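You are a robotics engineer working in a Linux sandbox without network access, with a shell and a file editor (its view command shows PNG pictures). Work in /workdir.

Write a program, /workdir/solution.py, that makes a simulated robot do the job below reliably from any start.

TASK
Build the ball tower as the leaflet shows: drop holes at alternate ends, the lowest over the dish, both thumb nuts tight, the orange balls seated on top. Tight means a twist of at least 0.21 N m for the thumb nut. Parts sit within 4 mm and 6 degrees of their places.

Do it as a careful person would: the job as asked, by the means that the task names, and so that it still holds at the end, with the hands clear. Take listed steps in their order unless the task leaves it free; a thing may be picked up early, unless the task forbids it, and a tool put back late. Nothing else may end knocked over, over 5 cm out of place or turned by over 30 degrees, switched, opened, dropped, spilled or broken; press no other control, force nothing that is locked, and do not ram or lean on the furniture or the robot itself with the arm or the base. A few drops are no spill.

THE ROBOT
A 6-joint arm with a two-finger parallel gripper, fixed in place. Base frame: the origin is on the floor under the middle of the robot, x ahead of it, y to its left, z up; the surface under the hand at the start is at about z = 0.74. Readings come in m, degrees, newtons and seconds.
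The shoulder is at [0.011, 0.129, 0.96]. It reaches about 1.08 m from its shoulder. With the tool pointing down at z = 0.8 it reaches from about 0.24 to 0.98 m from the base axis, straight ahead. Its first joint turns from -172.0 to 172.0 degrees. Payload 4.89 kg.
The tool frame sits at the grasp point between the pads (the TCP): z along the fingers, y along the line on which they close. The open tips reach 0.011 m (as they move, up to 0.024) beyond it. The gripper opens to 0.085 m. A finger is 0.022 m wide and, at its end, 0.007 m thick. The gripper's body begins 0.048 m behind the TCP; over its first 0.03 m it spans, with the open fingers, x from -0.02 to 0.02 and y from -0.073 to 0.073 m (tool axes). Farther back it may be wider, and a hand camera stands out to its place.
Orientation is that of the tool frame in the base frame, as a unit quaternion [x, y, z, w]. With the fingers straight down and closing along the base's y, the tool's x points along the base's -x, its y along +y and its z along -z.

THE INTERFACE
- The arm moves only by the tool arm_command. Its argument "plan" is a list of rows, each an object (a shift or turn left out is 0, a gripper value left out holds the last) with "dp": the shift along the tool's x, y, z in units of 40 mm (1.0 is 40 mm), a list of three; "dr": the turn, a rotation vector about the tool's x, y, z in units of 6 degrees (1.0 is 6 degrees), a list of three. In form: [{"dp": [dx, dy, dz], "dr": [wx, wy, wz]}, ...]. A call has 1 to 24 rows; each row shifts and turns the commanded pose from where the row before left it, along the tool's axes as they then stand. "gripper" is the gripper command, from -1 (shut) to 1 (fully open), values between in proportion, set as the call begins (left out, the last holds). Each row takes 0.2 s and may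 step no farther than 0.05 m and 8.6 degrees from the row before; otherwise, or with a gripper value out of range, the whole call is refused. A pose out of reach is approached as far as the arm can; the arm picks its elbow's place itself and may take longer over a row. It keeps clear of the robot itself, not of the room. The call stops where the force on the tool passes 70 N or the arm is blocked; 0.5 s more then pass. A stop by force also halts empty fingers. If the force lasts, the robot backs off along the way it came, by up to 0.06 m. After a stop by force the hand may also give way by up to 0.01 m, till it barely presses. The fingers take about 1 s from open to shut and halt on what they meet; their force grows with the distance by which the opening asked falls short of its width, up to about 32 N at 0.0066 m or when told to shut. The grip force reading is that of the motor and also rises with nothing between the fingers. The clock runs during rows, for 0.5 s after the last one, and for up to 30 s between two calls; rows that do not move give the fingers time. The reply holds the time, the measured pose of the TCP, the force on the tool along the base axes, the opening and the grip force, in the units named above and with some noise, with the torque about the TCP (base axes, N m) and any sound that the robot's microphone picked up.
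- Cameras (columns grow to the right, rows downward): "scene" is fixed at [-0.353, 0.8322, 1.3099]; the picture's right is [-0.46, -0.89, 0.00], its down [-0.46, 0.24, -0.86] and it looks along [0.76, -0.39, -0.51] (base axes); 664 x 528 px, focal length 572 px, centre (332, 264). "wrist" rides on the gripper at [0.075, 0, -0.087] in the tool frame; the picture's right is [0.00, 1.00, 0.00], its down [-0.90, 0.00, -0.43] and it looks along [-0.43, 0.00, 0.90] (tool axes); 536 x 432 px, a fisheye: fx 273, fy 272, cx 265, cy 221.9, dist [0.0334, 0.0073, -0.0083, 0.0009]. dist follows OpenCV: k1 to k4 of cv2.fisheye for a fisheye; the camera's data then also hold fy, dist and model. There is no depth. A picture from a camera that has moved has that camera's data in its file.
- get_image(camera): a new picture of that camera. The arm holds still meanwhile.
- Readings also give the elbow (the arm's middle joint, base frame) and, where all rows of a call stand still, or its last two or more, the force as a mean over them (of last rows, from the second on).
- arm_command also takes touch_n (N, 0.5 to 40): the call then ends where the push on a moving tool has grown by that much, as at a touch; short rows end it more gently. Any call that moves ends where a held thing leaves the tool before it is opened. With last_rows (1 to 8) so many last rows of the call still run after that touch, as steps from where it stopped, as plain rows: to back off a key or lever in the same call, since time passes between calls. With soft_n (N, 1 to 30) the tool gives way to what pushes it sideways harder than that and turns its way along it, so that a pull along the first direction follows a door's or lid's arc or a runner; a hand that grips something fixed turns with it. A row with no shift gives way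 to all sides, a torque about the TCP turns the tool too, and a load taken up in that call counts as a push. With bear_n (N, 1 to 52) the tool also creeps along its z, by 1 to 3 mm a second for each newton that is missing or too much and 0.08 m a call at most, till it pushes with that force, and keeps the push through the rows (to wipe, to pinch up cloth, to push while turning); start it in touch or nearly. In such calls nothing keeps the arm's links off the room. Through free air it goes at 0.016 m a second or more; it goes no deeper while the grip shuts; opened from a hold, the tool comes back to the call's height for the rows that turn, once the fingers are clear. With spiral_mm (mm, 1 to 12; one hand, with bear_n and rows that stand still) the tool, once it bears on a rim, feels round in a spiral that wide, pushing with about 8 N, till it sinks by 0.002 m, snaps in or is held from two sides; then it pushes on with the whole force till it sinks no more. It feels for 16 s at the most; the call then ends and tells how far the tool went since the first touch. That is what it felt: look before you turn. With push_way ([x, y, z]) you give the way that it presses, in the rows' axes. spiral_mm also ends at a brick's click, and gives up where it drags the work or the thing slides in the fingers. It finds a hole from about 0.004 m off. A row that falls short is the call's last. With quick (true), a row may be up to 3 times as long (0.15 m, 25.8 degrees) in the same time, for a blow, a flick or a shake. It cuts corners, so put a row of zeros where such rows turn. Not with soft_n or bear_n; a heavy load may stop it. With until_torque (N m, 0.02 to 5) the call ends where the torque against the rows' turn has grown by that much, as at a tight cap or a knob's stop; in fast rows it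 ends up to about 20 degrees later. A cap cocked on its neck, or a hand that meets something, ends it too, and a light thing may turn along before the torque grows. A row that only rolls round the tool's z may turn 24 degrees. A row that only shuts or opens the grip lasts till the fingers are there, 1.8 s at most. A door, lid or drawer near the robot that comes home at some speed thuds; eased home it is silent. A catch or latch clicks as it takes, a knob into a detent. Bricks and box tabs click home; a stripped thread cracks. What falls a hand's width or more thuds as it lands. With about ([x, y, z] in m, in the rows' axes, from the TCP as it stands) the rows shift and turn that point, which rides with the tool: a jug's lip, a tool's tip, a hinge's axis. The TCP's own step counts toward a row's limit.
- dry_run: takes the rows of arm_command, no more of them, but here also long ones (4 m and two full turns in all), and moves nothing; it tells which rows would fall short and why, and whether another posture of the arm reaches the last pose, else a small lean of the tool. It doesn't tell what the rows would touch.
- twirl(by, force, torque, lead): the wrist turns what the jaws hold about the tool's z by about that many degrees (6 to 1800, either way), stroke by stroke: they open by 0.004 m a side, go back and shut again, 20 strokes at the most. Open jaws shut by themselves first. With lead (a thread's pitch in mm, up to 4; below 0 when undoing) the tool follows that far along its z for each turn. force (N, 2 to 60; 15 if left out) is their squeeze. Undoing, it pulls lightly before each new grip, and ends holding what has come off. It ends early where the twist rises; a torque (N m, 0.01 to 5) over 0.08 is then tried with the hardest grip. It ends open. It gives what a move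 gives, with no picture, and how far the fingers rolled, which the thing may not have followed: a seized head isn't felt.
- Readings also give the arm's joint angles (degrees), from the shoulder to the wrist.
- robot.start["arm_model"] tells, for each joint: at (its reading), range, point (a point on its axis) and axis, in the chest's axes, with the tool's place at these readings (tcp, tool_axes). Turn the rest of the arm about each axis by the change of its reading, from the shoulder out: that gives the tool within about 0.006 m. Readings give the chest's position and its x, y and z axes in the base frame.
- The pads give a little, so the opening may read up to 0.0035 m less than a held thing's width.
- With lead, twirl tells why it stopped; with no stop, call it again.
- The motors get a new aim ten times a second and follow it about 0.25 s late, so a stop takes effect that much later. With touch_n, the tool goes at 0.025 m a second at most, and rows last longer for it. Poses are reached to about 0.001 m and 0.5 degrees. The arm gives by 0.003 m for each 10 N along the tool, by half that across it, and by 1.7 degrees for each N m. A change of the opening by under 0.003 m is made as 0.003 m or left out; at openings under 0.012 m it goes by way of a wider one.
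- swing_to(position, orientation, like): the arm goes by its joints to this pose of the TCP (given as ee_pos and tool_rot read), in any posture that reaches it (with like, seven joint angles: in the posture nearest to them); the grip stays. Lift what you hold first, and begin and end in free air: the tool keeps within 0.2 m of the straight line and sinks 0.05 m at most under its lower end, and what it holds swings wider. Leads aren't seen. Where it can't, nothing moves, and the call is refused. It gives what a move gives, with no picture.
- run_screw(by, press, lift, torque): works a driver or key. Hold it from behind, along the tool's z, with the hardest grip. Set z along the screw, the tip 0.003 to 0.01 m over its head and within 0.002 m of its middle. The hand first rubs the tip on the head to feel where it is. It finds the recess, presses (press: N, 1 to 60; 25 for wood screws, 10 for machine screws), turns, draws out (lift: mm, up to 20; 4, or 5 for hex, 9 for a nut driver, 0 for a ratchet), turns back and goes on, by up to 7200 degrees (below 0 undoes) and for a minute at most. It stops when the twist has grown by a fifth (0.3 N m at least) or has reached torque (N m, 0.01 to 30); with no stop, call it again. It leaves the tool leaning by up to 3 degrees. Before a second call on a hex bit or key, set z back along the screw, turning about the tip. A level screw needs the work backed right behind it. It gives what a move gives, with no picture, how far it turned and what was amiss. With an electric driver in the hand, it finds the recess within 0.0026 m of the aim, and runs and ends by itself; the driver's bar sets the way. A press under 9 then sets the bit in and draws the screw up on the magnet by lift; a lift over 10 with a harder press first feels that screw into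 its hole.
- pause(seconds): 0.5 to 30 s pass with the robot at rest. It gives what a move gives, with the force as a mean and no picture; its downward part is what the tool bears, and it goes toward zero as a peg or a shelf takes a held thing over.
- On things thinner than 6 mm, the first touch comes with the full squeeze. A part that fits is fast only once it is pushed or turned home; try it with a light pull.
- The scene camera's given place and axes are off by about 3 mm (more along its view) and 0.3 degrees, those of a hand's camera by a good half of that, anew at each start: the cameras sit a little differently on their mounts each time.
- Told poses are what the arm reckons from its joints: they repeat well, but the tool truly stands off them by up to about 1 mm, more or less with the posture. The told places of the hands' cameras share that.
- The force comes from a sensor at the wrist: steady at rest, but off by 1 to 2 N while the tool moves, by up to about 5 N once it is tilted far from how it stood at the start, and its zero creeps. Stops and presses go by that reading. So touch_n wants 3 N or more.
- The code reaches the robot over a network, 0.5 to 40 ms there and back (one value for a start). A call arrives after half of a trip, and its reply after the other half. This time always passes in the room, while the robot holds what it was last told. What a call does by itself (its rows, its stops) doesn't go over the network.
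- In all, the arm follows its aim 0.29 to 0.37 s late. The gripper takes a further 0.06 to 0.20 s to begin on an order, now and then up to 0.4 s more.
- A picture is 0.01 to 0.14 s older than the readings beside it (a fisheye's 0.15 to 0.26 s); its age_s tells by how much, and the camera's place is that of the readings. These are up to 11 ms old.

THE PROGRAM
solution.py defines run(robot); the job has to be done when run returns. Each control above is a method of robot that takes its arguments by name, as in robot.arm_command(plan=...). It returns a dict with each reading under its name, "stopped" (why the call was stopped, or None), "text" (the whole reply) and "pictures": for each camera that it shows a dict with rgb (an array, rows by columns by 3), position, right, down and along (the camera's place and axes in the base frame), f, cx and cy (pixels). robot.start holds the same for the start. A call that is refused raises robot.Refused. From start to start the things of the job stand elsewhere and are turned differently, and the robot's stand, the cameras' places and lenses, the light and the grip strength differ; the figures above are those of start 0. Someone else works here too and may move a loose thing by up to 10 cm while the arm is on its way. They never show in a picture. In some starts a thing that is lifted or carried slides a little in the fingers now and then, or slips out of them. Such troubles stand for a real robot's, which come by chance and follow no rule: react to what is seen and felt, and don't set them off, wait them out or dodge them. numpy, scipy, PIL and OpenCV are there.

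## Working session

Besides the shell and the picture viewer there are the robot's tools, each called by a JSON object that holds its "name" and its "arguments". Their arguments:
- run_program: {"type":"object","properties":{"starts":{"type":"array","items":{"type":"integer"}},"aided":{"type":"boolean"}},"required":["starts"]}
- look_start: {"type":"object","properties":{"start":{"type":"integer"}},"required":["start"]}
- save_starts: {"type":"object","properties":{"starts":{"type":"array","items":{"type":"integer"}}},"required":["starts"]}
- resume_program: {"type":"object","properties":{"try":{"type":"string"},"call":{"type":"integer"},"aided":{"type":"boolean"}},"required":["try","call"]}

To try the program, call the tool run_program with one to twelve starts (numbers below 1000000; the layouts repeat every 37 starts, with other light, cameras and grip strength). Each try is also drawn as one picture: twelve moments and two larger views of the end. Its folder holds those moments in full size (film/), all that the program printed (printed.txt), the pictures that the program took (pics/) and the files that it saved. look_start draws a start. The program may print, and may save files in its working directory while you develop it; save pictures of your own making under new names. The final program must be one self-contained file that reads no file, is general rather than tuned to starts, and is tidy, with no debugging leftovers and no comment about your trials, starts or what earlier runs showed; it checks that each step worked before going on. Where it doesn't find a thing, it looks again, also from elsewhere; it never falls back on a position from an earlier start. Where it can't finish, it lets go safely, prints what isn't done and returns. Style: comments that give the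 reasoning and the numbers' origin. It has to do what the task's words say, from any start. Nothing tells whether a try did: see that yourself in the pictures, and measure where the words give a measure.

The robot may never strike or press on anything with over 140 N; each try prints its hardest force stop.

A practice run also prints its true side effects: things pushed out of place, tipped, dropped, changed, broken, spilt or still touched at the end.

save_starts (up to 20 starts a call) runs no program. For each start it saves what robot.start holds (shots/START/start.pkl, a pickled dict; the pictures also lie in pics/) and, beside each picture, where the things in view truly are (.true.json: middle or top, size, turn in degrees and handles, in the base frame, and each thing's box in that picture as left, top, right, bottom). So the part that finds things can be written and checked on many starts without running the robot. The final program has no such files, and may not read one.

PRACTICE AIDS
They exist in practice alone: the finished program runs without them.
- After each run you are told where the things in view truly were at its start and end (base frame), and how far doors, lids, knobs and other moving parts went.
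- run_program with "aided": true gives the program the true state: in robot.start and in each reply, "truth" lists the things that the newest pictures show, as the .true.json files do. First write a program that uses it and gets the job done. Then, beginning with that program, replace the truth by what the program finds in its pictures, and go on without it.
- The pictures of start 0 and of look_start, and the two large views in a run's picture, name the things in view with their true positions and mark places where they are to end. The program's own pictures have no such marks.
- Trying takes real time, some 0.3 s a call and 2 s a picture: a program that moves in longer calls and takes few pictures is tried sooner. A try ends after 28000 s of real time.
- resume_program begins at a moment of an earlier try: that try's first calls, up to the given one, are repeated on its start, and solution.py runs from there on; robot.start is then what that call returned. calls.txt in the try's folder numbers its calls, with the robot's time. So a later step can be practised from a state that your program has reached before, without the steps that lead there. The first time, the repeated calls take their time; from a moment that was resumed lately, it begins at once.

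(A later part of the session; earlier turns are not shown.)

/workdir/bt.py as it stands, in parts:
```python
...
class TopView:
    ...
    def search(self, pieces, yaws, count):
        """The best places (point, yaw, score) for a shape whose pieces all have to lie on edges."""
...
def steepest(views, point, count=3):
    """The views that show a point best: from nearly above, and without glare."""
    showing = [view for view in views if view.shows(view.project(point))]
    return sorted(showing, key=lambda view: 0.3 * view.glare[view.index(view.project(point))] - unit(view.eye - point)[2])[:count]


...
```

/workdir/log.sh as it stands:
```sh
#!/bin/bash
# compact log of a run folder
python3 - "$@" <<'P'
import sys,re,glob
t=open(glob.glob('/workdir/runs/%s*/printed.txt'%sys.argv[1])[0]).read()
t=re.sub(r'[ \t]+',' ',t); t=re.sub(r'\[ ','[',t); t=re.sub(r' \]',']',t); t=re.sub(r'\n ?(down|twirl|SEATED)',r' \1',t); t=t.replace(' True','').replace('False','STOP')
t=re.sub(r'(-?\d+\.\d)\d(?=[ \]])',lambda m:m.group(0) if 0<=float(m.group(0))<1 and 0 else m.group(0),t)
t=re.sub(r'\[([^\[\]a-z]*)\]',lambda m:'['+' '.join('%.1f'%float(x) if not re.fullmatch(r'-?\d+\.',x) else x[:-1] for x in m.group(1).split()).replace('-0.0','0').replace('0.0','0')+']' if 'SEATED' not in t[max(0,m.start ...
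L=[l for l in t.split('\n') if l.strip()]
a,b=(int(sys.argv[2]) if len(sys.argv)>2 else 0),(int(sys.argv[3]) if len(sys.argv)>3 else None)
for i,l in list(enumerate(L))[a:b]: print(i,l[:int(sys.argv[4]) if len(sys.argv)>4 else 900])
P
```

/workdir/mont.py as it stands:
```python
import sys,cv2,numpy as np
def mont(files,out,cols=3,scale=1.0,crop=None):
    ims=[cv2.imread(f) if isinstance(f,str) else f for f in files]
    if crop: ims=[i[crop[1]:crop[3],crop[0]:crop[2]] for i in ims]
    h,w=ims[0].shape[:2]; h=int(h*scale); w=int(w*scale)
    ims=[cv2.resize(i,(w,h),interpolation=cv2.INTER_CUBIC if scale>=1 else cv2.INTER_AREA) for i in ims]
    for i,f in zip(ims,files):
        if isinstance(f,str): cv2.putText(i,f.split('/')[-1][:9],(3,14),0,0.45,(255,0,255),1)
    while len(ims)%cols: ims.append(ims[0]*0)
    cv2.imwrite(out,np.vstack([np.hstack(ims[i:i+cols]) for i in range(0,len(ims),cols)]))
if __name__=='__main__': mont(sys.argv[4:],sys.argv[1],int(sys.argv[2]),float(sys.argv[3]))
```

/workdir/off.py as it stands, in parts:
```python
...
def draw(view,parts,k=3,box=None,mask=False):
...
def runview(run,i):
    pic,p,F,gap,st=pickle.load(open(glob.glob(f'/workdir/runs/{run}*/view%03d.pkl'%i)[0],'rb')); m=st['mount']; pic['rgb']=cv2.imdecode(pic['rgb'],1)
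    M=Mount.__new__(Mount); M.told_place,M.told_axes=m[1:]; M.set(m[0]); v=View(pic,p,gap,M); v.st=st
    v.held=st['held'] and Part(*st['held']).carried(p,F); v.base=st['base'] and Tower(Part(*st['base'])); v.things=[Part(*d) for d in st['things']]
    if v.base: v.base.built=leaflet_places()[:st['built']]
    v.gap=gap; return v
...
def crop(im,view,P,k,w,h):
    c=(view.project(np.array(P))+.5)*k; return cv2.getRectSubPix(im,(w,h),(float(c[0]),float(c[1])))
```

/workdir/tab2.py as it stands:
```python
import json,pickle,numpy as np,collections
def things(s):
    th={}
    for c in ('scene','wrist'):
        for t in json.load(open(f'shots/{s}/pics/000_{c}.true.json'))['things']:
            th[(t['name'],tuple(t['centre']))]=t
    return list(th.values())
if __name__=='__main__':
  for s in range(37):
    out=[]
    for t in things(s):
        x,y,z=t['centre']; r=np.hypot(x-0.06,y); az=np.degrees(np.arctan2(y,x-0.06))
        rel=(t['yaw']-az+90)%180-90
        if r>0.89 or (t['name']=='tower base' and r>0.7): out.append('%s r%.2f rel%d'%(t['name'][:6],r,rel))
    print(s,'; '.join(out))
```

{"name": "run_program", "arguments": {"starts": [1,3,4,6,7,8,10,11], "aided": true}}

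```text
start 1: the program ran to its end; ended at 1436 s after 544 calls; force stops 0; side effects: none; picture: runs/037_start1/film.png
truly, at the start (base frame, m): tower base middle [0.695, 0.389, 0.851], turned -148.0 degrees; catch dish middle [0.453, 0.737, 0.748], turned 134.0 degrees; metal spacer middle [0.449, 0.6, 0.76], turned 21.0 degrees; metal spacer middle [0.372, 0.759, 0.752], turned 134.0 degrees; red tower ramp middle [0.817, 0.214, 0.747], turned -49.0 degrees; metal spacer middle [0.346, 0.409, 0.752], turned -63.0 degrees; metal spacer middle [0.601, 0.514, 0.752], turned -35.0 degrees; yellow tower ramp middle [0.924, 0.3, 0.747], turned -44.0 degrees; metal spacer middle [0.529, 0.71, 0.752], turned 100.0 degrees; metal spacer middle [0.314, 0.497, 0.752], turned 18.0 degrees; green tower ramp middle [0.667, 0.054, 0.747], turned 174.0 degrees; metal spacer middle [0.604, 0.459, 0.752], turned -125.0 degrees; metal spacer middle [0.564, 0.417, 0.752], turned -32.0 degrees; blue tower ramp middle [0.868, 0.271, 0.747], turned 131.0 degrees; top bar middle [0.977, 0.467, 0.754], turned -5.0 degrees; orange ball middle [0.2, 0.603, 0.749], turned -144.0 degrees
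truly, at the end (base frame, m): tower base middle [0.695, 0.388, 0.851], turned -148.0 degrees; catch dish middle [0.638, 0.351, 0.769], turned 59.0 degrees; metal spacer middle [0.603, 0.331, 0.812], turned -2.0 degrees; metal spacer middle [0.604, 0.331, 0.851], turned 28.0 degrees; red tower ramp middle [0.696, 0.388, 0.792], turned -148.0 degrees; metal spacer middle [0.787, 0.446, 0.773], turned -98.0 degrees; metal spacer middle [0.787, 0.446, 0.851], turned 46.0 degrees; yellow tower ramp middle [0.695, 0.388, 0.831], turned 32.0 degrees; metal spacer middle [0.786, 0.446, 0.89], turned 101.0 degrees; metal spacer middle [0.604, 0.331, 0.89], turned -142.0 degrees; green tower ramp middle [0.696, 0.388, 0.87], turned -148.0 degrees; metal spacer middle [0.786, 0.446, 0.812], turned -128.0 degrees; metal spacer middle [0.604, 0.331, 0.773], turned -28.0 degrees; blue tower ramp middle [0.695, 0.388, 0.909], turned 32.0 degrees; top bar middle [0.695, 0.388, 0.93], turned -148.0 degrees; orange ball middle [0.748, 0.421, 0.951], turned -174.0 degrees
                                                                                                                                                                                                                                                                                                                                                                                                                                                                                                                                                                                                                                                                                                                                                                                                                                                                                                                                                                                                                                                                                                                                                                                                                                                                                                                                                                             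                                                                                                                                                                                                                                                                                                                                                                                                                                                                                                                                                                                                                                                                                                                                                                                                                                                                                                                                                                                                                                                                                                                                                                                                          
DONE cpu 26

start 3: the program ran to its end; ended at 788 s after 410 calls; force stops 0; side effects: none; picture: runs/037_start3/film.png
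truly, at the start (base frame, m): tower base middle [0.604, 0.381, 0.851], turned 137.0 degrees; catch dish middle [0.412, 0.738, 0.748], turned 133.0 degrees; metal spacer middle [0.448, 0.333, 0.752], turned 20.0 degrees; metal spacer middle [0.394, 0.527, 0.76], turned 42.0 degrees; red tower ramp middle [0.632, 0.07, 0.747], turned 171.0 degrees; metal spacer middle [0.378, 0.698, 0.752], turned -35.0 degrees; metal spacer middle [0.47, 0.38, 0.752], turned 136.0 degrees; yellow tower ramp middle [0.903, 0.243, 0.747], turned 147.0 degrees; metal spacer middle [0.669, 0.512, 0.752], turned -24.0 degrees; metal spacer middle [0.253, 0.413, 0.752], turned -17.0 degrees; green tower ramp middle [0.78, 0.124, 0.747], turned 127.0 degrees; metal spacer middle [0.503, 0.249, 0.752], turned -157.0 degrees; metal spacer middle [0.456, 0.684, 0.752], turned -89.0 degrees; blue tower ramp middle [0.967, 0.411, 0.747], turned 167.0 degrees; top bar middle [0.792, 0.501, 0.754], turned -143.0 degrees; orange ball middle [0.312, 0.578, 0.755], turned 135.0 degrees
truly, at the end (base frame, m): tower base middle [0.604, 0.381, 0.851], turned 137.0 degrees; catch dish middle [0.553, 0.427, 0.769], turned 118.0 degrees; metal spacer middle [0.682, 0.307, 0.812], turned -11.0 degrees; metal spacer middle [0.442, 0.346, 0.748], turned 14.0 degrees; red tower ramp middle [0.603, 0.381, 0.792], turned 137.0 degrees; metal spacer middle [0.524, 0.455, 0.812], turned -63.0 degrees; metal spacer middle [0.366, 0.283, 0.748], turned -60.0 degrees; yellow tower ramp middle [0.603, 0.381, 0.831], turned -43.0 degrees; metal spacer middle [0.525, 0.455, 0.851], turned -36.0 degrees; metal spacer middle [0.682, 0.307, 0.773], turned -67.0 degrees; green tower ramp middle [0.769, 0.113,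 0.757], turned 124.0 degrees; metal spacer middle [0.525, 0.455, 0.773], turned -134.0 degrees; metal spacer middle [0.683, 0.307, 0.851], turned -124.0 degrees; blue tower ramp middle [0.967, 0.411, 0.747], turned 167.0 degrees; top bar middle [0.792, 0.501, 0.754], turned -143.0 degrees; orange ball middle [0.312, 0.578, 0.755], turned 135.0 degrees
                                                                                                                                                                                                                                                                                                                                                                                                                                                                                                                                                                                                                                                                                                                                                                                                                                                                                                                                                                                                                                                                                                                                                                                                                                                                                                                                                                                                                                                                                                                                                                                                                                                                                                                                                                                                                                                                                                                                                                                                                                                                                                                             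                                                                                                                                                                                                                                                                                                                                                                                                                                 
FAILED no green is to be seen cpu 26

start 4: the program ran to its end; ended at 733 s after 373 calls; force stops 0; side effects: none; picture: runs/037_start4/film.png
truly, at the start (base frame, m): tower base middle [0.577, 0.508, 0.851], turned -45.0 degrees; catch dish middle [0.428, 0.89, 0.748], turned -134.0 degrees; metal spacer middle [0.467, 0.487, 0.752], turned 156.0 degrees; metal spacer middle [0.253, 0.803, 0.752], turned -121.0 degrees; red tower ramp middle [0.805, 0.282, 0.747], turned -51.0 degrees; metal spacer middle [0.75, 0.594, 0.752], turned 33.0 degrees; metal spacer middle [0.272, 0.6, 0.752], turned 81.0 degrees; yellow tower ramp middle [0.867, 0.417, 0.747], turned -45.0 degrees; metal spacer middle [0.518, 0.663, 0.752], turned 2.0 degrees; metal spacer middle [0.399, 0.648, 0.76], turned -135.0 degrees; green tower ramp middle [0.605, 0.232, 0.747], turned 120.0 degrees; metal spacer middle [0.602, 0.76, 0.752], turned -88.0 degrees; metal spacer middle [0.199, 0.824, 0.752], turned 55.0 degrees; blue tower ramp middle [0.834, 0.345, 0.747], turned 134.0 degrees; top bar middle [0.964, 0.501, 0.754], turned -72.0 degrees; orange ball middle [0.381, 0.854, 0.749], turned -83.0 degrees
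truly, at the end (base frame, m): tower base middle [0.577, 0.508, 0.851], turned -45.0 degrees; catch dish middle [0.625, 0.459, 0.769], turned -178.0 degrees; metal spacer middle [0.565, 0.527, 0.769], turned -37.0 degrees; metal spacer middle [0.653, 0.432, 0.812], turned -153.0 degrees; red tower ramp middle [0.577, 0.509, 0.792], turned -45.0 degrees; metal spacer middle [0.653, 0.431, 0.851], turned -46.0 degrees; metal spacer middle [0.501, 0.585, 0.773], turned 67.0 degrees; yellow tower ramp middle [0.577, 0.507, 0.831], turned 135.0 degrees; metal spacer middle [0.501, 0.586, 0.812], turned 26.0 degrees; metal spacer middle [0.653, 0.431, 0.773], turned -149.0 degrees; green tower ramp middle [0.576, 0.509, 0.87], turned -45.0 degrees; metal spacer middle [0.501, 0.586, 0.89], turned -89.0 degrees; metal spacer middle [0.501, 0.585, 0.851], turned 15.0 degrees; blue tower ramp middle [0.834, 0.345, 0.747], turned 134.0 degrees; top bar middle [0.964, 0.501, 0.754], turned -72.0 degrees; orange ball middle [0.381, 0.854, 0.749], turned -83.0 degrees
                                                                                                                                                                                                                                                                                                                                                                                                                                                                                                                                                                                                                                                                                                                                                                                                                                                                                                                                                                                                                                                                                                                                                                                                                                                                                                                                                                            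                                                                                                                                                                                                                                                                                                                                                                                                                                                                                                                                                                                                                                                                                                                                                                                                                                                                                                                                                                                                                                                                                                                                                                                 
FAILED no spacer is to be seen cpu 21

start 6: the program ran to its end; ended at 1362 s after 494 calls; force stops 0; side effects: none; picture: runs/037_start6/film.png
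truly, at the start (base frame, m): tower base middle [0.561, 0.392, 0.851], turned -44.0 degrees; catch dish middle [0.343, 0.78, 0.748], turned 0.0 degrees; metal spacer middle [0.31, 0.692, 0.76], turned 120.0 degrees; metal spacer middle [0.228, 0.658, 0.752], turned -13.0 degrees; red tower ramp middle [0.913, 0.431, 0.747], turned -51.0 degrees; metal spacer middle [0.489, 0.298, 0.752], turned 3.0 degrees; metal spacer middle [0.672, 0.492, 0.752], turned 142.0 degrees; yellow tower ramp middle [0.837, 0.317, 0.747], turned -50.0 degrees; metal spacer middle [0.389, 0.739, 0.752], turned 105.0 degrees; metal spacer middle [0.24, 0.719, 0.752], turned 29.0 degrees; green tower ramp middle [0.522, 0.174, 0.747], turned -135.0 degrees; metal spacer middle [0.403, 0.441, 0.752], turned -119.0 degrees; metal spacer middle [0.615, 0.452, 0.752], turned -77.0 degrees; blue tower ramp middle [0.775, 0.198, 0.747], turned 127.0 degrees; top bar middle [0.851, 0.397, 0.754], turned 137.0 degrees; orange ball middle [0.167, 0.587, 0.749], turned -106.0 degrees
truly, at the end (base frame, m): tower base middle [0.561, 0.392, 0.851], turned -43.0 degrees; catch dish middle [0.61, 0.345, 0.769], turned 90.0 degrees; metal spacer middle [0.482, 0.466, 0.851], turned 91.0 degrees; metal spacer middle [0.482, 0.465, 0.812], turned -47.0 degrees; red tower ramp middle [0.56, 0.391, 0.792], turned -43.0 degrees; metal spacer middle [0.482, 0.466, 0.773], turned -23.0 degrees; metal spacer middle [0.482, 0.465, 0.89], turned 146.0 degrees; yellow tower ramp middle [0.561, 0.391, 0.831], turned 137.0 degrees; metal spacer middle [0.639, 0.317, 0.89], turned 61.0 degrees; green tower ramp middle [0.561, 0.392, 0.87], turned -43.0 degrees; blue tower ramp middle [0.561, 0.391, 0.909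], turned 137.0 degrees; top bar middle [0.561, 0.391, 0.931], turned -43.0 degrees; orange ball middle [0.516, 0.434, 0.951], turned 152.0 degrees; orange ball middle [0.545, 0.406, 0.951], turned -115.0 degrees; ball hopper middle [0.597, 0.356, 0.952], turned 13.0 degrees; thumb nut middle [0.639, 0.317, 0.952], turned 24.0 degrees
                                                                                                                                                                                                                                                                                                                                                                                                                                                                                                                                                                                                                                                                                                                                                                                                                                                                                                                                                                                                                                                                                                                                                                                                                                                                                                                                                                                                                                                                                                                                                                                                                                                                                                                                                                                                                                                                                                                                                                                                                                                                                                                                               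                                                                                                                                                                                                                                                                                                                                                                                                                                        
DONE cpu 24

start 7: the program ran to its end; ended at 1540 s after 601 calls; force stops 0; side effects: none; picture: runs/037_start7/film.png
truly, at the start (base frame, m): tower base middle [0.378, 0.404, 0.851], turned -136.0 degrees; catch dish middle [0.408, 0.757, 0.748], turned 158.0 degrees; metal spacer middle [0.598, 0.462, 0.752], turned -104.0 degrees; metal spacer middle [0.381, 0.672, 0.76], turned -63.0 degrees; red tower ramp middle [0.748, 0.193, 0.747], turned -44.0 degrees; metal spacer middle [0.497, 0.407, 0.752], turned -7.0 degrees; metal spacer middle [0.27, 0.569, 0.748], turned 139.0 degrees; yellow tower ramp middle [0.818, 0.327, 0.747], turned 132.0 degrees; metal spacer middle [0.554, 0.54, 0.752], turned -139.0 degrees; metal spacer middle [0.164, 0.537, 0.752], turned -141.0 degrees; green tower ramp middle [0.601, 0.243, 0.747], turned -44.0 degrees; metal spacer middle [0.184, 0.727, 0.752], turned 129.0 degrees; metal spacer middle [0.634, 0.393, 0.752], turned 84.0 degrees; blue tower ramp middle [0.765, 0.277, 0.747], turned 131.0 degrees; top bar middle [0.859, 0.452, 0.754], turned -40.0 degrees; orange ball middle [0.255, 0.454, 0.749], turned -176.0 degrees
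truly, at the end (base frame, m): tower base middle [0.379, 0.403, 0.851], turned -136.0 degrees; catch dish middle [0.33, 0.355, 0.769], turned 99.0 degrees; metal spacer middle [0.301, 0.328, 0.812], turned -101.0 degrees; metal spacer middle [0.456, 0.478, 0.89], turned -81.0 degrees; red tower ramp middle [0.379, 0.404, 0.792], turned -136.0 degrees; metal spacer middle [0.301, 0.328, 0.773], turned 37.0 degrees; metal spacer middle [0.3, 0.328, 0.89], turned 100.0 degrees; yellow tower ramp middle [0.378, 0.403, 0.831], turned 44.0 degrees; metal spacer middle [0.457, 0.478, 0.851], turned -100.0 degrees; metal spacer middle [0.457, 0.479, 0.773], turned -169.0 degrees; green tower ramp middle [0.379, 0.403, 0.87], turned -136.0 degrees; metal spacer middle [0.301, 0.329, 0.851], turned 108.0 degrees; metal spacer middle [0.456, 0.478, 0.812], turned 135.0 degrees; blue tower ramp middle [0.379, 0.403, 0.909], turned 44.0 degrees; top bar middle [0.378, 0.403, 0.931], turned -136.0 degrees; orange ball middle [0.394, 0.419, 0.951], turned -174.0 degrees
                                                                                                                                                                                                                                                                                                                                                                                                                                                                                                                                                                                                                                                                                                                                                                                                                                                                                                                                                                                                                                                                                                                                                                                                                                                                                                                                                                            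                                                                                                                                                                                                                                                                                                                                                                                                                                                                                                                                                                                                                                                                                                                                                                                                                                                                                                                                                                                                                                                                                                                                                                                                           
DONE cpu 29

start 8: the program ran to its end; ended at 873 s after 487 calls; force stops 0; side effects: none; picture: runs/037_start8/film.png
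truly, at the start (base frame, m): tower base middle [0.624, 0.438, 0.851], turned -57.0 degrees; catch dish middle [0.514, 0.779, 0.748], turned -53.0 degrees; metal spacer middle [0.248, 0.612, 0.752], turned -16.0 degrees; metal spacer middle [0.498, 0.853, 0.752], turned 119.0 degrees; red tower ramp middle [0.892, 0.208, 0.747], turned 132.0 degrees; metal spacer middle [0.686, 0.572, 0.752], turned -73.0 degrees; metal spacer middle [0.447, 0.817, 0.752], turned -120.0 degrees; yellow tower ramp middle [0.955, 0.307, 0.747], turned 147.0 degrees; metal spacer middle [0.392, 0.421, 0.752], turned 67.0 degrees; metal spacer middle [0.633, 0.675, 0.752], turned -170.0 degrees; green tower ramp middle [0.816, 0.208, 0.747], turned 136.0 degrees; metal spacer middle [0.397, 0.725, 0.748], turned 47.0 degrees; metal spacer middle [0.542, 0.363, 0.752], turned -85.0 degrees; blue tower ramp middle [0.612, 0.182, 0.747], turned 162.0 degrees; top bar middle [0.988, 0.508, 0.754], turned -75.0 degrees; orange ball middle [0.227, 0.689, 0.749], turned -54.0 degrees
truly, at the end (base frame, m): tower base middle [0.623, 0.435, 0.851], turned -54.0 degrees; catch dish middle [0.662, 0.38, 0.769], turned -121.0 degrees; metal spacer middle [0.258, 0.589, 0.748], turned -26.0 degrees; metal spacer middle [0.686, 0.348, 0.851], turned 70.0 degrees; red tower ramp middle [0.622, 0.435, 0.792], turned -54.0 degrees; metal spacer middle [0.56, 0.523, 0.812], turned -97.0 degrees; metal spacer middle [0.559, 0.523, 0.851], turned 179.0 degrees; yellow tower ramp middle [0.623, 0.436, 0.831], turned 126.0 degrees; metal spacer middle [0.559, 0.523, 0.773], turned 52.0 degrees; metal spacer middle [0.686, 0.348, 0.812], turned -174.0 degrees; green tower ramp middle [0.375, 0.454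, 0.747], turned -91.0 degrees; metal spacer middle [0.397, 0.725, 0.748], turned 47.0 degrees; metal spacer middle [0.686, 0.347, 0.773], turned -85.0 degrees; blue tower ramp middle [0.612, 0.182, 0.747], turned 162.0 degrees; top bar middle [0.988, 0.508, 0.754], turned -75.0 degrees; orange ball middle [0.227, 0.689, 0.749], turned -54.0 degrees
                                                                                                                                                                                                                                                                                                                                                                                                                                                                                                                                                                                                                                                                                                                                                                                                                                                                                                                                                                                                                                                                                                                                                                                                                                                                                                                                                                                                                                                                                                                                                                                                                                                                                                                                                                                                                                                                                                                                                                                                                                                                                                                                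                                                                                                                                                                                                                                                                                                                                                                                                                              
FAILED no green is to be seen cpu 24

start 10: the program ran to its end; ended at 619 s after 306 calls; force stops 0; side effects: none; picture: runs/037_start10/film.png
truly, at the start (base frame, m): tower base middle [0.54, 0.406, 0.851], turned -45.0 degrees; catch dish middle [0.38, 0.798, 0.748], turned 21.0 degrees; metal spacer middle [0.277, 0.375, 0.752], turned 129.0 degrees; metal spacer middle [0.273, 0.641, 0.76], turned 1.0 degrees; red tower ramp middle [0.772, 0.173, 0.747], turned -43.0 degrees; metal spacer middle [0.192, 0.493, 0.752], turned 14.0 degrees; metal spacer middle [0.42, 0.362, 0.752], turned -56.0 degrees; yellow tower ramp middle [0.836, 0.231, 0.747], turned -50.0 degrees; metal spacer middle [0.452, 0.685, 0.752], turned 61.0 degrees; metal spacer middle [0.455, 0.537, 0.752], turned -105.0 degrees; green tower ramp middle [0.613, 0.018, 0.747], turned -65.0 degrees; metal spacer middle [0.391, 0.517, 0.76], turned -78.0 degrees; metal spacer middle [0.477, 0.657, 0.752], turned 131.0 degrees; blue tower ramp middle [0.649, 0.489, 0.747], turned -19.0 degrees; top bar middle [0.937, 0.378, 0.754], turned -73.0 degrees; orange ball middle [0.247, 0.716, 0.749], turned -146.0 degrees
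truly, at the end (base frame, m): tower base middle [0.54, 0.406, 0.851], turned -45.0 degrees; catch dish middle [0.588, 0.358, 0.769], turned 97.0 degrees; metal spacer middle [0.464, 0.483, 0.773], turned 128.0 degrees; metal spacer middle [0.464, 0.482, 0.851], turned 4.0 degrees; red tower ramp middle [0.54, 0.406, 0.792], turned -45.0 degrees; metal spacer middle [0.464, 0.482, 0.812], turned 23.0 degrees; metal spacer middle [0.617, 0.329, 0.773], turned -84.0 degrees; yellow tower ramp middle [0.541, 0.406, 0.831], turned 135.0 degrees; metal spacer middle [0.464, 0.482, 0.89], turned 62.0 degrees; metal spacer middle [0.529, 0.598, 0.748], turned -36.0 degrees; green tower ramp middle [0.54, 0.406, 0.87], turned -45.0 degrees; metal spacer middle [0.616, 0.329, 0.812], turned -96.0 degrees; metal spacer middle [0.617, 0.329, 0.851], turned 48.0 degrees; blue tower ramp middle [0.649, 0.489, 0.747], turned -19.0 degrees; top bar middle [0.937, 0.378, 0.754], turned -73.0 degrees; orange ball middle [0.247, 0.716, 0.749], turned -146.0 degrees
                                                                                                                                                                                                                                                                                                                                                                                                                                                                                                                                                                                                                                                                                                                                                                                                                                                                                                                                                                                                                                                                                                                                                                                                                                                                                                                                                                                    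                                                                                                                                                                                                                                                                                                                                                                                                                                                                                                                                                                                                                                                                                                                                                                                                                                                                                                                                                                                                                                                                                                                                                 
FAILED the spacer lies where the hand cannot get at it cpu 17

start 11: the program ran to its end; ended at 1525 s after 591 calls; force stops 0; side effects: none; picture: runs/037_start11/film.png
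truly, at the start (base frame, m): tower base middle [0.491, 0.412, 0.851], turned 8.0 degrees; catch dish middle [0.398, 0.857, 0.748], turned -140.0 degrees; metal spacer middle [0.357, 0.801, 0.752], turned 116.0 degrees; metal spacer middle [0.531, 0.619, 0.752], turned 60.0 degrees; red tower ramp middle [0.725, 0.249, 0.747], turned -69.0 degrees; metal spacer middle [0.246, 0.505, 0.752], turned 150.0 degrees; metal spacer middle [0.459, 0.647, 0.748], turned -63.0 degrees; yellow tower ramp middle [0.87, 0.627, 0.747], turned -58.0 degrees; metal spacer middle [0.38, 0.769, 0.752], turned -23.0 degrees; metal spacer middle [0.655, 0.505, 0.752], turned -97.0 degrees; green tower ramp middle [0.801, 0.429, 0.747], turned 140.0 degrees; metal spacer middle [0.623, 0.552, 0.752], turned -174.0 degrees; metal spacer middle [0.576, 0.697, 0.752], turned -103.0 degrees; blue tower ramp middle [0.772, 0.364, 0.747], turned 138.0 degrees; top bar middle [0.825, 0.524, 0.754], turned -34.0 degrees; orange ball middle [0.193, 0.571, 0.749], turned 70.0 degrees
truly, at the end (base frame, m): tower base middle [0.494, 0.41, 0.851], turned 10.0 degrees; catch dish middle [0.56, 0.422, 0.769], turned 116.0 degrees; metal spacer middle [0.6, 0.427, 0.851], turned 120.0 degrees; red tower ramp middle [0.494, 0.41, 0.792], turned 10.0 degrees; metal spacer middle [0.388, 0.392, 0.773], turned 121.0 degrees; metal spacer middle [0.6, 0.427, 0.89], turned 95.0 degrees; yellow tower ramp middle [0.494, 0.409, 0.831], turned -170.0 degrees; metal spacer middle [0.387, 0.391, 0.851], turned -82.0 degrees; metal spacer middle [0.387, 0.392, 0.812], turned -109.0 degrees; green tower ramp middle [0.493, 0.41, 0.87], turned 9.0 degrees; metal spacer middle [0.6, 0.428, 0.812], turned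 -169.0 degrees; metal spacer middle [0.388, 0.392, 0.89], turned -132.0 degrees; blue tower ramp middle [0.494, 0.41, 0.909], turned -170.0 degrees; top bar middle [0.494, 0.41, 0.931], turned 10.0 degrees; orange ball middle [0.472, 0.407, 0.951], turned 26.0 degrees; orange ball middle [0.433, 0.4, 0.951], turned -49.0 degrees
                                                                                                                                                                                                                                                                                                                                                                                                                                                                                                                                                                                                                                                                                                                                                                                                                                                                                                                                                                                                                                                                                                                                                                                                                                                                                                                                                                                                                                                                                                                                                                                                                                                                                                                                                                                                                                                                                                                                                                                                                                                                                                                                                    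                                                                                                                                                                                                                                                                                                                                                                                                                                   
DONE cpu 27
```

```bash
cd /workdir; cat > lg.sh <<'E'
#!/bin/bash
# only the eventful lines of a run
./log.sh $1 0 400 2000 | python3 -c "
import sys,re
n=int('${2:-420}')
for l in sys.stdin:
    big=[m for m in re.findall(r'held [\d.]+ \[([^\]]*)\]',l) if max(abs(float(x)) for x in m.split())>2.2]
    if re.search(r'MISHAP|FAILED|heard|missing|gone|level|put|\[the|on rod|base \[|DONE',l) or big:
        l=re.sub(r'held ([\d.]+) \[([^\]]*)\] \[([^\]]*)\]',lambda m:m.group(0) if max(abs(float(x)) for x in (m.group(2)+' '+m.group(3)).split())>2.2 else 'h'+m.group(1),l)
        l=re.sub(r' down [-\d.]+ \[[^\]]*\](?! STOP)','',l); l=re.sub(r'settle \d \[[^\]]*\] [-\d.]+','st',l); l=re.sub(r'array|ease \[[^\]]*\]','',l)
        print(re.sub(' +',' ',l.rstrip())[:n])
"
E
chmod +x lg.sh; for s in 3 4 8 10; do echo == $s; ./lg.sh 037_start$s; done
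```

```text
== 3
2 MISHAP the dish is not in the fingers | t80 c42 v17
3 missing {'dish': 1} found [('dish', ([0.46, 0.75, 0.75]), 0.89)] | t117 c61 v24
10 take spacer [0 0] 0.47 [-0.4 0.2] gap 17.2 36.0 h0.6 [heard: thud]
11 MISHAP the spacer is not in the fingers | t366 c177 v47
12 missing {'spacer': 1} found [('spacer', ([0.36, 0.28, 0.75]), 1.0)] | t398 c194 v54
13 take spacer [0 0] 0.66 [-0.3 0.3] gap 18.0 36.8 h0.65 [heard: thud]
14 MISHAP the spacer is not in the fingers | t418 c203 v56
15 missing {'spacer': 1} found [('spacer', ([0.44, 0.35, 0.75]), 0.94)] | t450 c220 v63
20 take green [0 0] 0.74 [0.4 0.6] gap 34.1 37.8 h0.69 [heard: thud]
21 MISHAP the green is not in the fingers | t646 c310 v82
22 missing {'ramp': 1} found [] | t676 c326 v89
24 missing {'ramp': 1} found [] | t712 c352 v102
25 missing {'ramp': 1} found [] | t780 c406 v129
26 FAILED no green is to be seen | t780 c406 v129
27 FAILED no green is to be seen cpu 26
== 4
3 take spacer [0 0] 0.54 [-0.1 -0.1] gap 16.8 21.6 h0.58 [heard: thud]
4 MISHAP the spacer is not in the fingers | t128 c64 v22
5 missing {'spacer': 1} found [] | t160 c81 v29
17 missing {'spacer': 1} found [] | t656 c315 v85
18 missing {'spacer': 1} found [] | t724 c369 v112
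19 FAILED no spacer is to be seen | t724 c369 v112
20 FAILED no spacer is to be seen cpu 21
== 8
6 take spacer [0 0] 0.66 [-0.7 0.3] gap 17.3 22.7 h0.58 [heard: thud, thud]
7 MISHAP the spacer is not in the fingers | t262 c127 v34
8 missing {'spacer': 1} found [('spacer', ([0.26, 0.59, 0.75]), 0.79)] | t286 c141 v40
11 take yellow [18 0] 0.83 [-0.5 -0.3] gap 34.0 26.7 h0.82 h0.82 h0.86 sight 0.81 [-0.3 -0.5] 0.68 st down 4.98 [-0.3 0.2 1.8] STOP held 0.72 [-1.5 -0.1 3.5] [-0.1 -1.2 0] level [-0.7 -0.4 0] -135.33 down 1.05 [-0.3 0.1 1.2] STOP SEATED yellow 0.78/0.9 | t423 c210 v54
14 take green [0 0] 0.84 [0.3 -0.1] gap 34.0 25.8 h0.72 h0.7 h0.67 sight 0.72 [0.5 0.5] 0.72 st down 90.35 [0.9 0.5 1.5] STOP held 0.7 [0 -0.1 -0.1] [0 -4.2 0] level [-3.4 -2.2 0] -0.93 down 90.3 [0.7 0 0.6] STOP held 0.75 [0.1 0 -0.6] [-0 -3.9 0.2] level [-3.7 -1.9 0] -0.32 h0.75 h0.76 sight 0.78 [-0.3 -0.1] 0.72 st down 56.92 [-0.2 -0.1 0.1] STOP held 0.12 [-2.0 -0.2 3.1] [0 17.3 -0] level [14.3 9.5 -0] -12.81 down
15 MISHAP the base is not where it was | t673 c349 v79
16 put 0.06 | t752 c394 v98
17 gone green 0.02 | t765 c403 v101
18 missing {'ramp': 1} found [('yellow', ([0.35, 0.96, 0.75]), 0.6)] | t765 c403 v101
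19 FAILED no green is to be seen | t866 c483 v141
20 FAILED no green is to be seen cpu 24
== 10
10 MISHAP the spacer is not in the fingers | t402 c196 v47
11 missing {'spacer': 1} found [('spacer', ([0.53, 0.6 , 0.75]), 0.62)] | t439 c215 v54
16 FAILED the spacer lies where the hand cannot get at it | t614 c302 v71
17 FAILED the spacer lies where the hand cannot get at it cpu 17
```

```bash
cd /workdir; for s in 1 6 7 11; do echo == $s; ./lg.sh 037_start$s; done; ./lg.sh 037_start8 2000 | grep "^14 "
```

```text
== 1
2 MISHAP the dish is not in the fingers | t78 c42 v17
3 missing {'dish': 1} found [('dish', ([0.33, 0.85, 0.75]), 0.93)] | t114 c60 v24
10 take spacer [12 0] 0.7 [-0.7 0.5] gap 16.8 30.8 h0.55 h0.53 sight 0.82 [0.5 0.4] 0.57 st down 61.26 [0 -0.3 -0.8] STOP h0.57 level [0.4 -0.8 0] -0.34 down 37.68 [-0.9 -1.9 -0.1] STOP h0.49 level [0.8 -1.0 0] -24.36 down 14.94 [-0.1 -1.0 -0.3] STOP h0.44 level [-0.1 -0.3 0] -46.76 SEATED spacer 0.64/0.4 | t420 c208 v52
11 take yellow [0 24] 0.9 [-1.3 0.1] gap 6.5 38.7 held 0.87 [-0.4 2.2 -5.0] [-23.8 0.1 0.4] put -0.15 | t456 c222 v54
15 take green [0 0] 0.76 [-1.2 0.8] gap 34.0 34.4 h0.77 h0.71 h0.7 sight 0.75 [0.1 -0.3] 0.75 st down 73.71 [-0.2 -0.1 0.1] STOP held 0.67 [-0.1 0 -0.5] [0 -3.4 0.1] level [-0.3 3.3 0] -18.24 SEATED green 0.77/0.9 | t674 c323 v73
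17 take spacer L [-32 0] 0.51 [-0.9 0.7] gap 16.3 31.3 h0.53 put -0.09 | t754 c357 v79
21 take nut [0 0] 0.74 [-0.7 0.2] gap 27.2 31.5 h0.56 h0.53 sight 0.7 [0.1 -1.0] 0.5 st down 10.24 [-0.1 -0.3 0.2] STOP h0.68 level [0.2 0.2 -0] -0.48 down 5.22 [-3.1 1.7 1.1] STOP h0.62 level [1.0 -1.2 0] -5.53 down 5.17 [-2.7 0.9 0.8] STOP h0.59 level [0.5 -1.3 0] -5.67 down 0.94 [-0.8 2.3 1.0] STOP twirl 1050.0 2.62 None twirl 1950.0 -0.08 None twirl 2151.0 -0.28 the twist at the wrist rose to the torque asked for
22 take nut [16 0] 0.72 [-1.1 0.6] gap 27.2 32.1 held 0.38 [0.9 -0.4 -0.5] [-0.2 5.0 0] put 1.42 | t1170 c485 v102
23 take nut [0 0] 0.68 [0.6 0.9] gap 26.9 38.4 h0.6 h0.63 sight 0.81 [0.1 0.5] 0.68 st down 10.66 [-0.6 -0.8 0] STOP h0.64 level [0.2 -0.5 0] -0.1 down 5.48 [-2.1 -0.3 0] STOP h0.64 level [0.7 -0.6 0] -5.3 down 5.68 [-0.7 -0.3 -0.3] STOP h0.69 level [0.1 -0.1 0] -5.3 down 1.9 [-0.6 -0.3 -0.1] STOP twirl 1050.0 2.72 None twirl 1950.0 -0.88 None twirl 2151.0 -0.78 the twist at the wrist rose to the torque asked for SEA
32 DONE cpu 27
== 6
5 take red [0 8] 0.9 [0.8 1.2] gap 34.7 28.5 h0.74 put 1.07 | t226 c107 v30
12 take green [0 0] 0.8 [-0.3 0.5] gap 33.9 26.9 h0.66 h0.7 h0.68 sight 0.76 [-0.9 -0.8] 0.84 st down 50.72 [2.3 -1.8 -0.4] STOP h0.68 level [0.3 0.1 -0] -47.48 down -0.87 [0.2 -0.4 0.9] STOP SEATED green 0.74/0.9 | t568 c268 v62
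17 take nut [8 0] 0.75 [-0.1 0.8] gap 28.0 26.7 h0.49 put -0.8 | t788 c368 v82
19 take nut [8 0] 0.76 [-0.1 1.2] gap 27.7 24.7 h0.49 put 0.21 | t1026 c405 v88
29 DONE cpu 24
== 7
6 MISHAP the red is not in the fingers | t212 c102 v29
7 missing {'ramp': 1, 'spacer': 1} found [('red', ([0.75, 0.19, 0.75]), 0.9)] | t245 c119 v35
9 MISHAP the fingers came down on something beside the red | t260 c124 v36
10 missing {'ramp': 1, 'spacer': 1} found [('red', ([0.78, 0.13, 0.75]), 0.9)] | t304 c145 v43
17 take green [0 0] 0.72 [-0.4 0] gap 33.9 32.7 h0.7 h0.67 h0.67 sight 0.75 [-0.1 -0.1] 0.71 st down 90.84 [-1.3 -1.3 0.3] STOP held 0.63 [0 -0.1 -0.3] [0 -3.7 0.2] level [-2.7 3 0] -0.22 down 74.18 [-1.4 0.1 1.3] STOP held 0.61 [0.3 0.1 0.1] [0 -3.6 -0.2] level [-2.7 2.0 0] -18.2 SEATED green 0.78/1.3 | t685 c325 v76
19 missing {'spacer': 1} found [('spacer', ([0.27, 0.57, 0.75]), 0.54)] | t758 c370 v93
20 take spacer L [45 0] 0.54 [0.9 -0.6] gap 16.8 25.1 held 0.57 [-2.5 -0.1 2.3] [0 -4.7 0] put 0.56 | t797 c384 v95
23 take bar [12 0] 0.87 [-0.5 0.3] gap 36.0 30.1 h0.67 h0.68 h0.7 sight 0.63 [0.3 0.2] 0.51 st down 35.72 [-0.4 0 -0.2] STOP held 0.71 [-0.5 0 -0.4] [0 -3.7 0.1] level [-2.7 3.0 0] -1.28 down -0.56 [-0.8 0.3 1.2] STOP SEATED bar 0.76/0.6 | t966 c466 v110
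25 take nut [8 0] 0.73 [-0.5 0.6] gap 27.5 28.6 h0.48 put 0.81 | t1204 c503 v116
26 take nut [0 0] 0.72 [0.5 0.1] gap 27.2 34.5 h0.7 h0.59 sight 0.71 [-0.1 -1] 0.3 st down 10.76 [-0.1 -0.9 -0.5] STOP h0.63 level [0.5 -0.7 0] 0.15 down 6.03 [-0.2 -0.7 0.4] STOP held 0.65 [-0.5 0 0.3] [-0.2 2.7 0] level [1.3 -2.5 0] -5.31 down 1.23 [0 -0.2 0.6] STOP twirl 1050.0 2.72 None twirl 1950.0 1.42 None twirl 2152.0 1.32 the twist at the wrist rose to the torque asked for SEATED nut 0.57/0.6 | t1426 c540 v1
35 DONE cpu 29
== 11
2 MISHAP the dish is not in the fingers | t78 c42 v17
3 missing {'dish': 1} found [('dish', ([0.33, 0.85, 0.75]), 0.93)] | t114 c60 v24
10 take spacer [12 0] 0.7 [-0.7 0.5] gap 16.8 30.8 h0.55 h0.53 sight 0.82 [0.5 0.4] 0.57 st down 61.26 [0 -0.3 -0.8] STOP h0.57 level [0.4 -0.8 0] -0.34 down 37.68 [-0.9 -1.9 -0.1] STOP h0.49 level [0.8 -1.0 0] -24.36 down 14.94 [-0.1 -1.0 -0.3] STOP h0.44 level [-0.1 -0.3 0] -46.76 SEATED spacer 0.64/0.4 | t420 c208 v52
11 take yellow [0 24] 0.9 [-1.3 0.1] gap 6.5 38.7 held 0.87 [-0.4 2.2 -5.0] [-23.8 0.1 0.4] put -0.15 | t456 c222 v54
15 take green [0 0] 0.76 [-1.2 0.8] gap 34.0 34.4 h0.77 h0.71 h0.7 sight 0.75 [0.1 -0.3] 0.75 st down 73.71 [-0.2 -0.1 0.1] STOP held 0.67 [-0.1 0 -0.5] [0 -3.4 0.1] level [-0.3 3.3 0] -18.24 SEATED green 0.77/0.9 | t674 c323 v73
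17 take spacer L [-32 0] 0.51 [-0.9 0.7] gap 16.3 31.3 h0.53 put -0.09 | t754 c357 v79
21 take nut [0 0] 0.74 [-0.7 0.2] gap 27.2 31.5 h0.56 h0.53 sight 0.7 [0.1 -1.0] 0.5 st down 10.24 [-0.1 -0.3 0.2] STOP h0.68 level [0.2 0.2 -0] -0.48 down 5.22 [-3.1 1.7 1.1] STOP h0.62 level [1.0 -1.2 0] -5.53 down 5.17 [-2.7 0.9 0.8] STOP h0.59 level [0.5 -1.3 0] -5.67 down 0.94 [-0.8 2.3 1.0] STOP twirl 1050.0 2.62 None twirl 1950.0 -0.08 None twirl 2151.0 -0.28 the twist at the wrist rose to the torque asked for
22 take nut [16 0] 0.72 [-1.1 0.6] gap 27.2 32.1 held 0.38 [0.9 -0.4 -0.5] [-0.2 5.0 0] put 1.42 | t1170 c485 v102
23 take nut [0 0] 0.68 [0.6 0.9] gap 26.9 38.4 h0.6 h0.63 sight 0.81 [0.1 0.5] 0.68 st down 10.66 [-0.6 -0.8 0] STOP h0.64 level [0.2 -0.5 0] -0.1 down 5.48 [-2.1 -0.3 0] STOP h0.64 level [0.7 -0.6 0] -5.3 down 5.68 [-0.7 -0.3 -0.3] STOP h0.69 level [0.1 -0.1 0] -5.3 down 1.9 [-0.6 -0.3 -0.1] STOP twirl 1050.0 2.72 None twirl 1950.0 -0.88 None twirl 2151.0 -0.78 the twist at the wrist rose to the torque asked for SEA
32 DONE cpu 27
14 take green [0 0] 0.84 [0.3 -0.1] gap 34.0 25.8 h0.72 h0.7 h0.67 sight 0.72 [0.5 0.5] 0.72 st down 90.35 [0.9 0.5 1.5] STOP held 0.7 [0 -0.1 -0.1] [0 -4.2 0] level [-3.4 -2.2 0] -0.93 down 90.3 [0.7 0 0.6] STOP held 0.75 [0.1 0 -0.6] [-0 -3.9 0.2] level [-3.7 -1.9 0] -0.32 h0.75 h0.76 sight 0.78 [-0.3 -0.1] 0.72 st down 56.92 [-0.2 -0.1 0.1] STOP held 0.12 [-2.0 -0.2 3.1] [0 17.3 -0] level [14.3 9.5 -0] -12.81 down 66.45 [-0.9 3.1 -0.7] STOP h0.15 level [0 -0.7 0] -32.05 down 68.47 [-0.1 3.4 -0.7] STOP held 0.14 [-2.6 0.2 -0.1] [-0.1 -0.1 -0.2] level [0 -0.2 0] -29.79 down 67.61 [0 2.7 -0.6] STOP h0.13 level [-0.8 -0.2 0] -28.63 down 68.64 [0.8 1.5 -0.5] STOP held 0.21 [-0.8 0.2 -0.9] [-0.1 -2.3 -0.2] level [-1.6 -1.4 0] -25.57 down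 68.9 [0.8 0.8 -0.7] STOP held 0.2 [-1.0 0.2 -0.3] [0 -2.7 -0.2] level [-2.3 -1.8 0] -24.05 down 75.83 [-0.5 0.4 0.1] STOP held 0.19 [2.6 0.3 -0.2] [0.1 0.7 0.2] level [0.6 0.4 -0] -21.79 h0.22 h0.17 sight 0.19 [-0.6 -1.5]
```

```bash
cd /workdir; sed -i "s#glob.glob('/workdir/runs/%s\*/printed.txt'%sys.argv\[1\])\[0\]#sorted(glob.glob('/workdir/runs/%s*/printed.txt'%sys.argv[1]),key=len)[0]#" log.sh; sed -i "s#glob.glob(f'/workdir/runs/{run}\*/view%03d.pkl'%i)\[0\]#sorted(glob.glob(f'/workdir/runs/{run}*/view%03d.pkl'%i),key=len)[0]#" off.py
./lg.sh 037_start1 300; ./log.sh 037_start10 9 12 400; ./log.sh 037_start7 5 11 300; ./log.sh 037_start4 1 4 300; sed -n '52,68p' runs/037_start4/calls.txt | paste - - - -
cat > /tmp/a3.py <<'E'
import sys; sys.path.insert(0,'/workdir')
from off import *
ims=[]
def show(run,rng,P,k=3,n=2):
    V=[runview(run,i) for i in rng]
    for v in steepest(V,np.array(P),n): ims.append(crop(draw(v,[],k),v,P,k,400,400))
show('037_start3',range(83,90),[0.769,0.113,0.757]); show('037_start4',range(23,30),[0.565,0.527,0.769])
show('037_start10',range(48,55),[0.529,0.598,0.748]); show('036_start0',range(131,150),[0.268,0.884,0.754])
mont(ims,'v/a.png',4)
E
python3 /tmp/a3.py
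```

```text
4 take spacer [0 0] 0.61 [-0.3 0.8] gap 16.5 28.6 h0.62 [heard: thud]
5 MISHAP the spacer is not in the fingers | t166 c82 v26
6 missing {'spacer': 1} found [('spacer', ([0.42, 0.46, 0.75]), 0.58)] | t197 c99 v33
9 take spacer [-12 0] 0.5 [-0.2 0.8] gap 16.5 27.2 h0.6 h0.52 sight 0.77 [-0.1 0.1] 0.65 st down 34.6 [4.0 2.6 -1.4] STOP held 0.6 [0.3 -0.1 -0.4] [-0.1 -3.5 0] level [-1.8 3.6 0] -27.04 SEATED spacer 0.69/1.3 | t336 c166 v47
11 take yellow [-12 0] 0.9 [0.6 0.4] gap 33.9 31.9 h0.78 h0.82 h0.81 sight 0.87 [-1.1 -0.7] 0.07 st down 84.89 [0.1 0.5 0.1] STOP h0.79 level [0.3 -0.3 0] -51.9 SEATED yellow 0.84/0.6 | t442 c217 v57
16 take spacer L [52 0] 1.0 [0.7 0.7] gap 16.8 30.3 h0.45 put -0.41 | t653 c313 v76
17 take spacer [0 0] 0.56 [-1.0 -1.8] gap 16.8 28.0 h0.59 h0.42 sight 0.68 [-0.2 -0.6] 0.49 st down 44.02 [1.2 0.7 0] STOP h0.55 level [-0.1 0.6 0] -17.98 down 43.72 [0.8 0.8 0.1] STOP h0.5 level [0.1 -0.1 0] -18.67 SEATED spacer 0.49/0.5 | t702 c344 v82
19 take bar [0 -20] 0.84 [0.1 -0.4] gap 36.5 30.4 h0.61 put 0.14 | t799 c383 v89
22 take nut [16 0] 0.73 [0.2 1.0] gap 27.3 28.0 h0.42 put -0.72 | t1099 c452 v100
32 DONE cpu 26
9 take spacer [0 0] 0.64 [-0.4 -0.5] gap 16.8 31.6 
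10 MISHAP the spacer is not in the fingers | t402 c196 v47
11 missing {'spacer': 1} found [('spacer', array([0.53, 0.6 , 0.75]), 0.62)] | t439 c215 v54
5 take red [6 0] 0.86 [-0.1 0.1] gap 33.9 31.0 
6 MISHAP the red is not in the fingers | t212 c102 v29
7 missing {'ramp': 1, 'spacer': 1} found [('red', array([0.75, 0.19, 0.75]), 0.9)] | t245 c119 v35
8 take red [6 0] 0.87 [-0.2 0.1] 
9 MISHAP the fingers came down on something beside the red | t260 c124 v36
10 missing {'ramp': 1, 'spacer': 1} found [('red', array([0.78, 0.13, 0.75]), 0.9)] | t304 c145 v43
1 take dish [-18 0] 0.8 [-0.5 0.5] gap 48.0 26.2 held 0.55 [-0.1 0.1 -0.4] [-0.1 -0.2 0] held 0.62 [0.2 0 -0.2] [0 -0.1 0] sight 0.86 [0.1 -0.2] rest 2.16 | t102 c52 v19
2  SEATED dish 0.88/0.5 | t108 c55 v20
3 take spacer [0 0] 0.54 [-0.1 -0.1] gap 16.8 21.6 held 0.58 [-0.7 0.1 0.2] [-0.1 -2.1 -0] [heard: thud] 
52 102.1 s arm_command	53 104.0 s arm_command	54 108.4 s arm_command	55 108.4 s get_image
56 111.0 s arm_command	57 116.5 s arm_command	58 116.5 s get_image	59 119.9 s arm_command
60 122.1 s arm_command	61 124.4 s arm_command	62 124.4 s get_image	63 126.4 s arm_command
64 127.6 s arm_command	65 129.5 s arm_command	66 130.9 s arm_command	67 134.6 s arm_command
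68 138.3 s arm_command			
```

View /workdir/v/a.png

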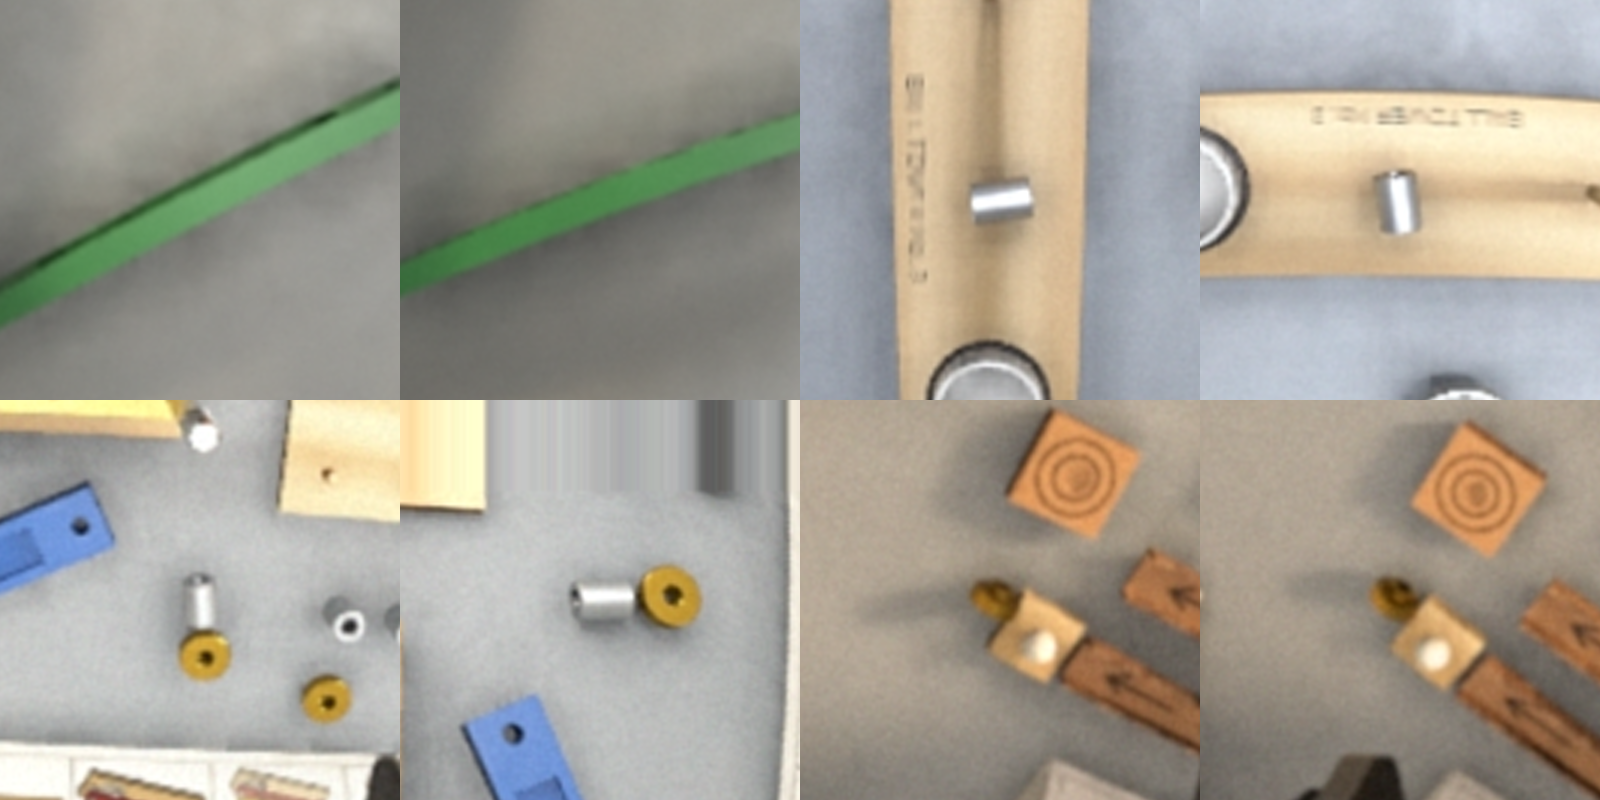

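```bash
cd /workdir; ./log.sh 037_start8 13 15 700 | cut -c1-700; cat > /tmp/a3.py <<'E'
import sys; sys.path.insert(0,'/workdir')
from off import *
ims=[]
for i in (65,66,69,70,71,78):
    v=runview('037_start8',i); ims.append(draw(v,[v.held] if v.held else [],1))
mont(ims,'v/a.png',3)
E
python3 /tmp/a3.py
```

```text
13 take spacer [-12 0] 0.69 [-0.3 1] gap 17.3 23.0 held 0.47 [-0.7 0.4 0.2] [-0.1 0.7 0] held 0.48 [0 0.3 0.5] [0.1 0.6 0] sight 0.76 [-0.4 -0.2] 0.73 settle 1 [-0.1 -0.3] 0.0  down 27.17 [1.4 0.5 0.6] ease [1.1 0.6 0] ease [-1.8 -0.2 -0.5] ease [1.1 0.7 0] ease [-0.3 -0.1 -0.2]  down -2.33 [-0.4 -0.6 -0.9]  SEATED spacer 0.53/0.8 | t504 c251 v62
14 take green [0 0] 0.84 [0.3 -0.1] gap 34.0 25.8 held 0.72 [0.7 0.4 0.2] [0 0.7 0] held 0.7 [0 0 -0.2] [-0.1 -0.5 -0.1] held 0.67 [-0.3 0 0] [0 0.1 0] sight 0.72 [0.5 0.5] 0.72 settle 0 [0.1 0.1] -0.05  down 90.35 [0.9 0.5 1.5] STOP held 0.7 [0 -0.1 -0.1] [0 -4.2 0] level [-3.4 -2.2 0] -0.93  down 100.6 [0.7 -0.2 -1.5]  down 90.3 [0.7 0 0.6] STOP held 0.75 [0.1 0 -0.6] [-0 -3.9 0.2] level [-3.7 -1.9 0] -0.32 held 0.75 [0.1 0 -0.2] [0.1 -0.5 0.1] held 0.76 [0 0 -0.2] [0.1 0 0] sight 0.78 [-0.3 -0.1] 0.72 settle 2 [0.1 0] 0.08  down 84.52 [-1.2 -0.7 4.5] ease [1.0 0.6 4.5]  down 84.42 [-2.1 -1.4 14.4] ease [-0.1 -0.3 14.1]  down 83.32 [-0.4 -0.8 21.8]  down 56.92 [-0.2 -0.1 0.1] STOP held 0.1
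```

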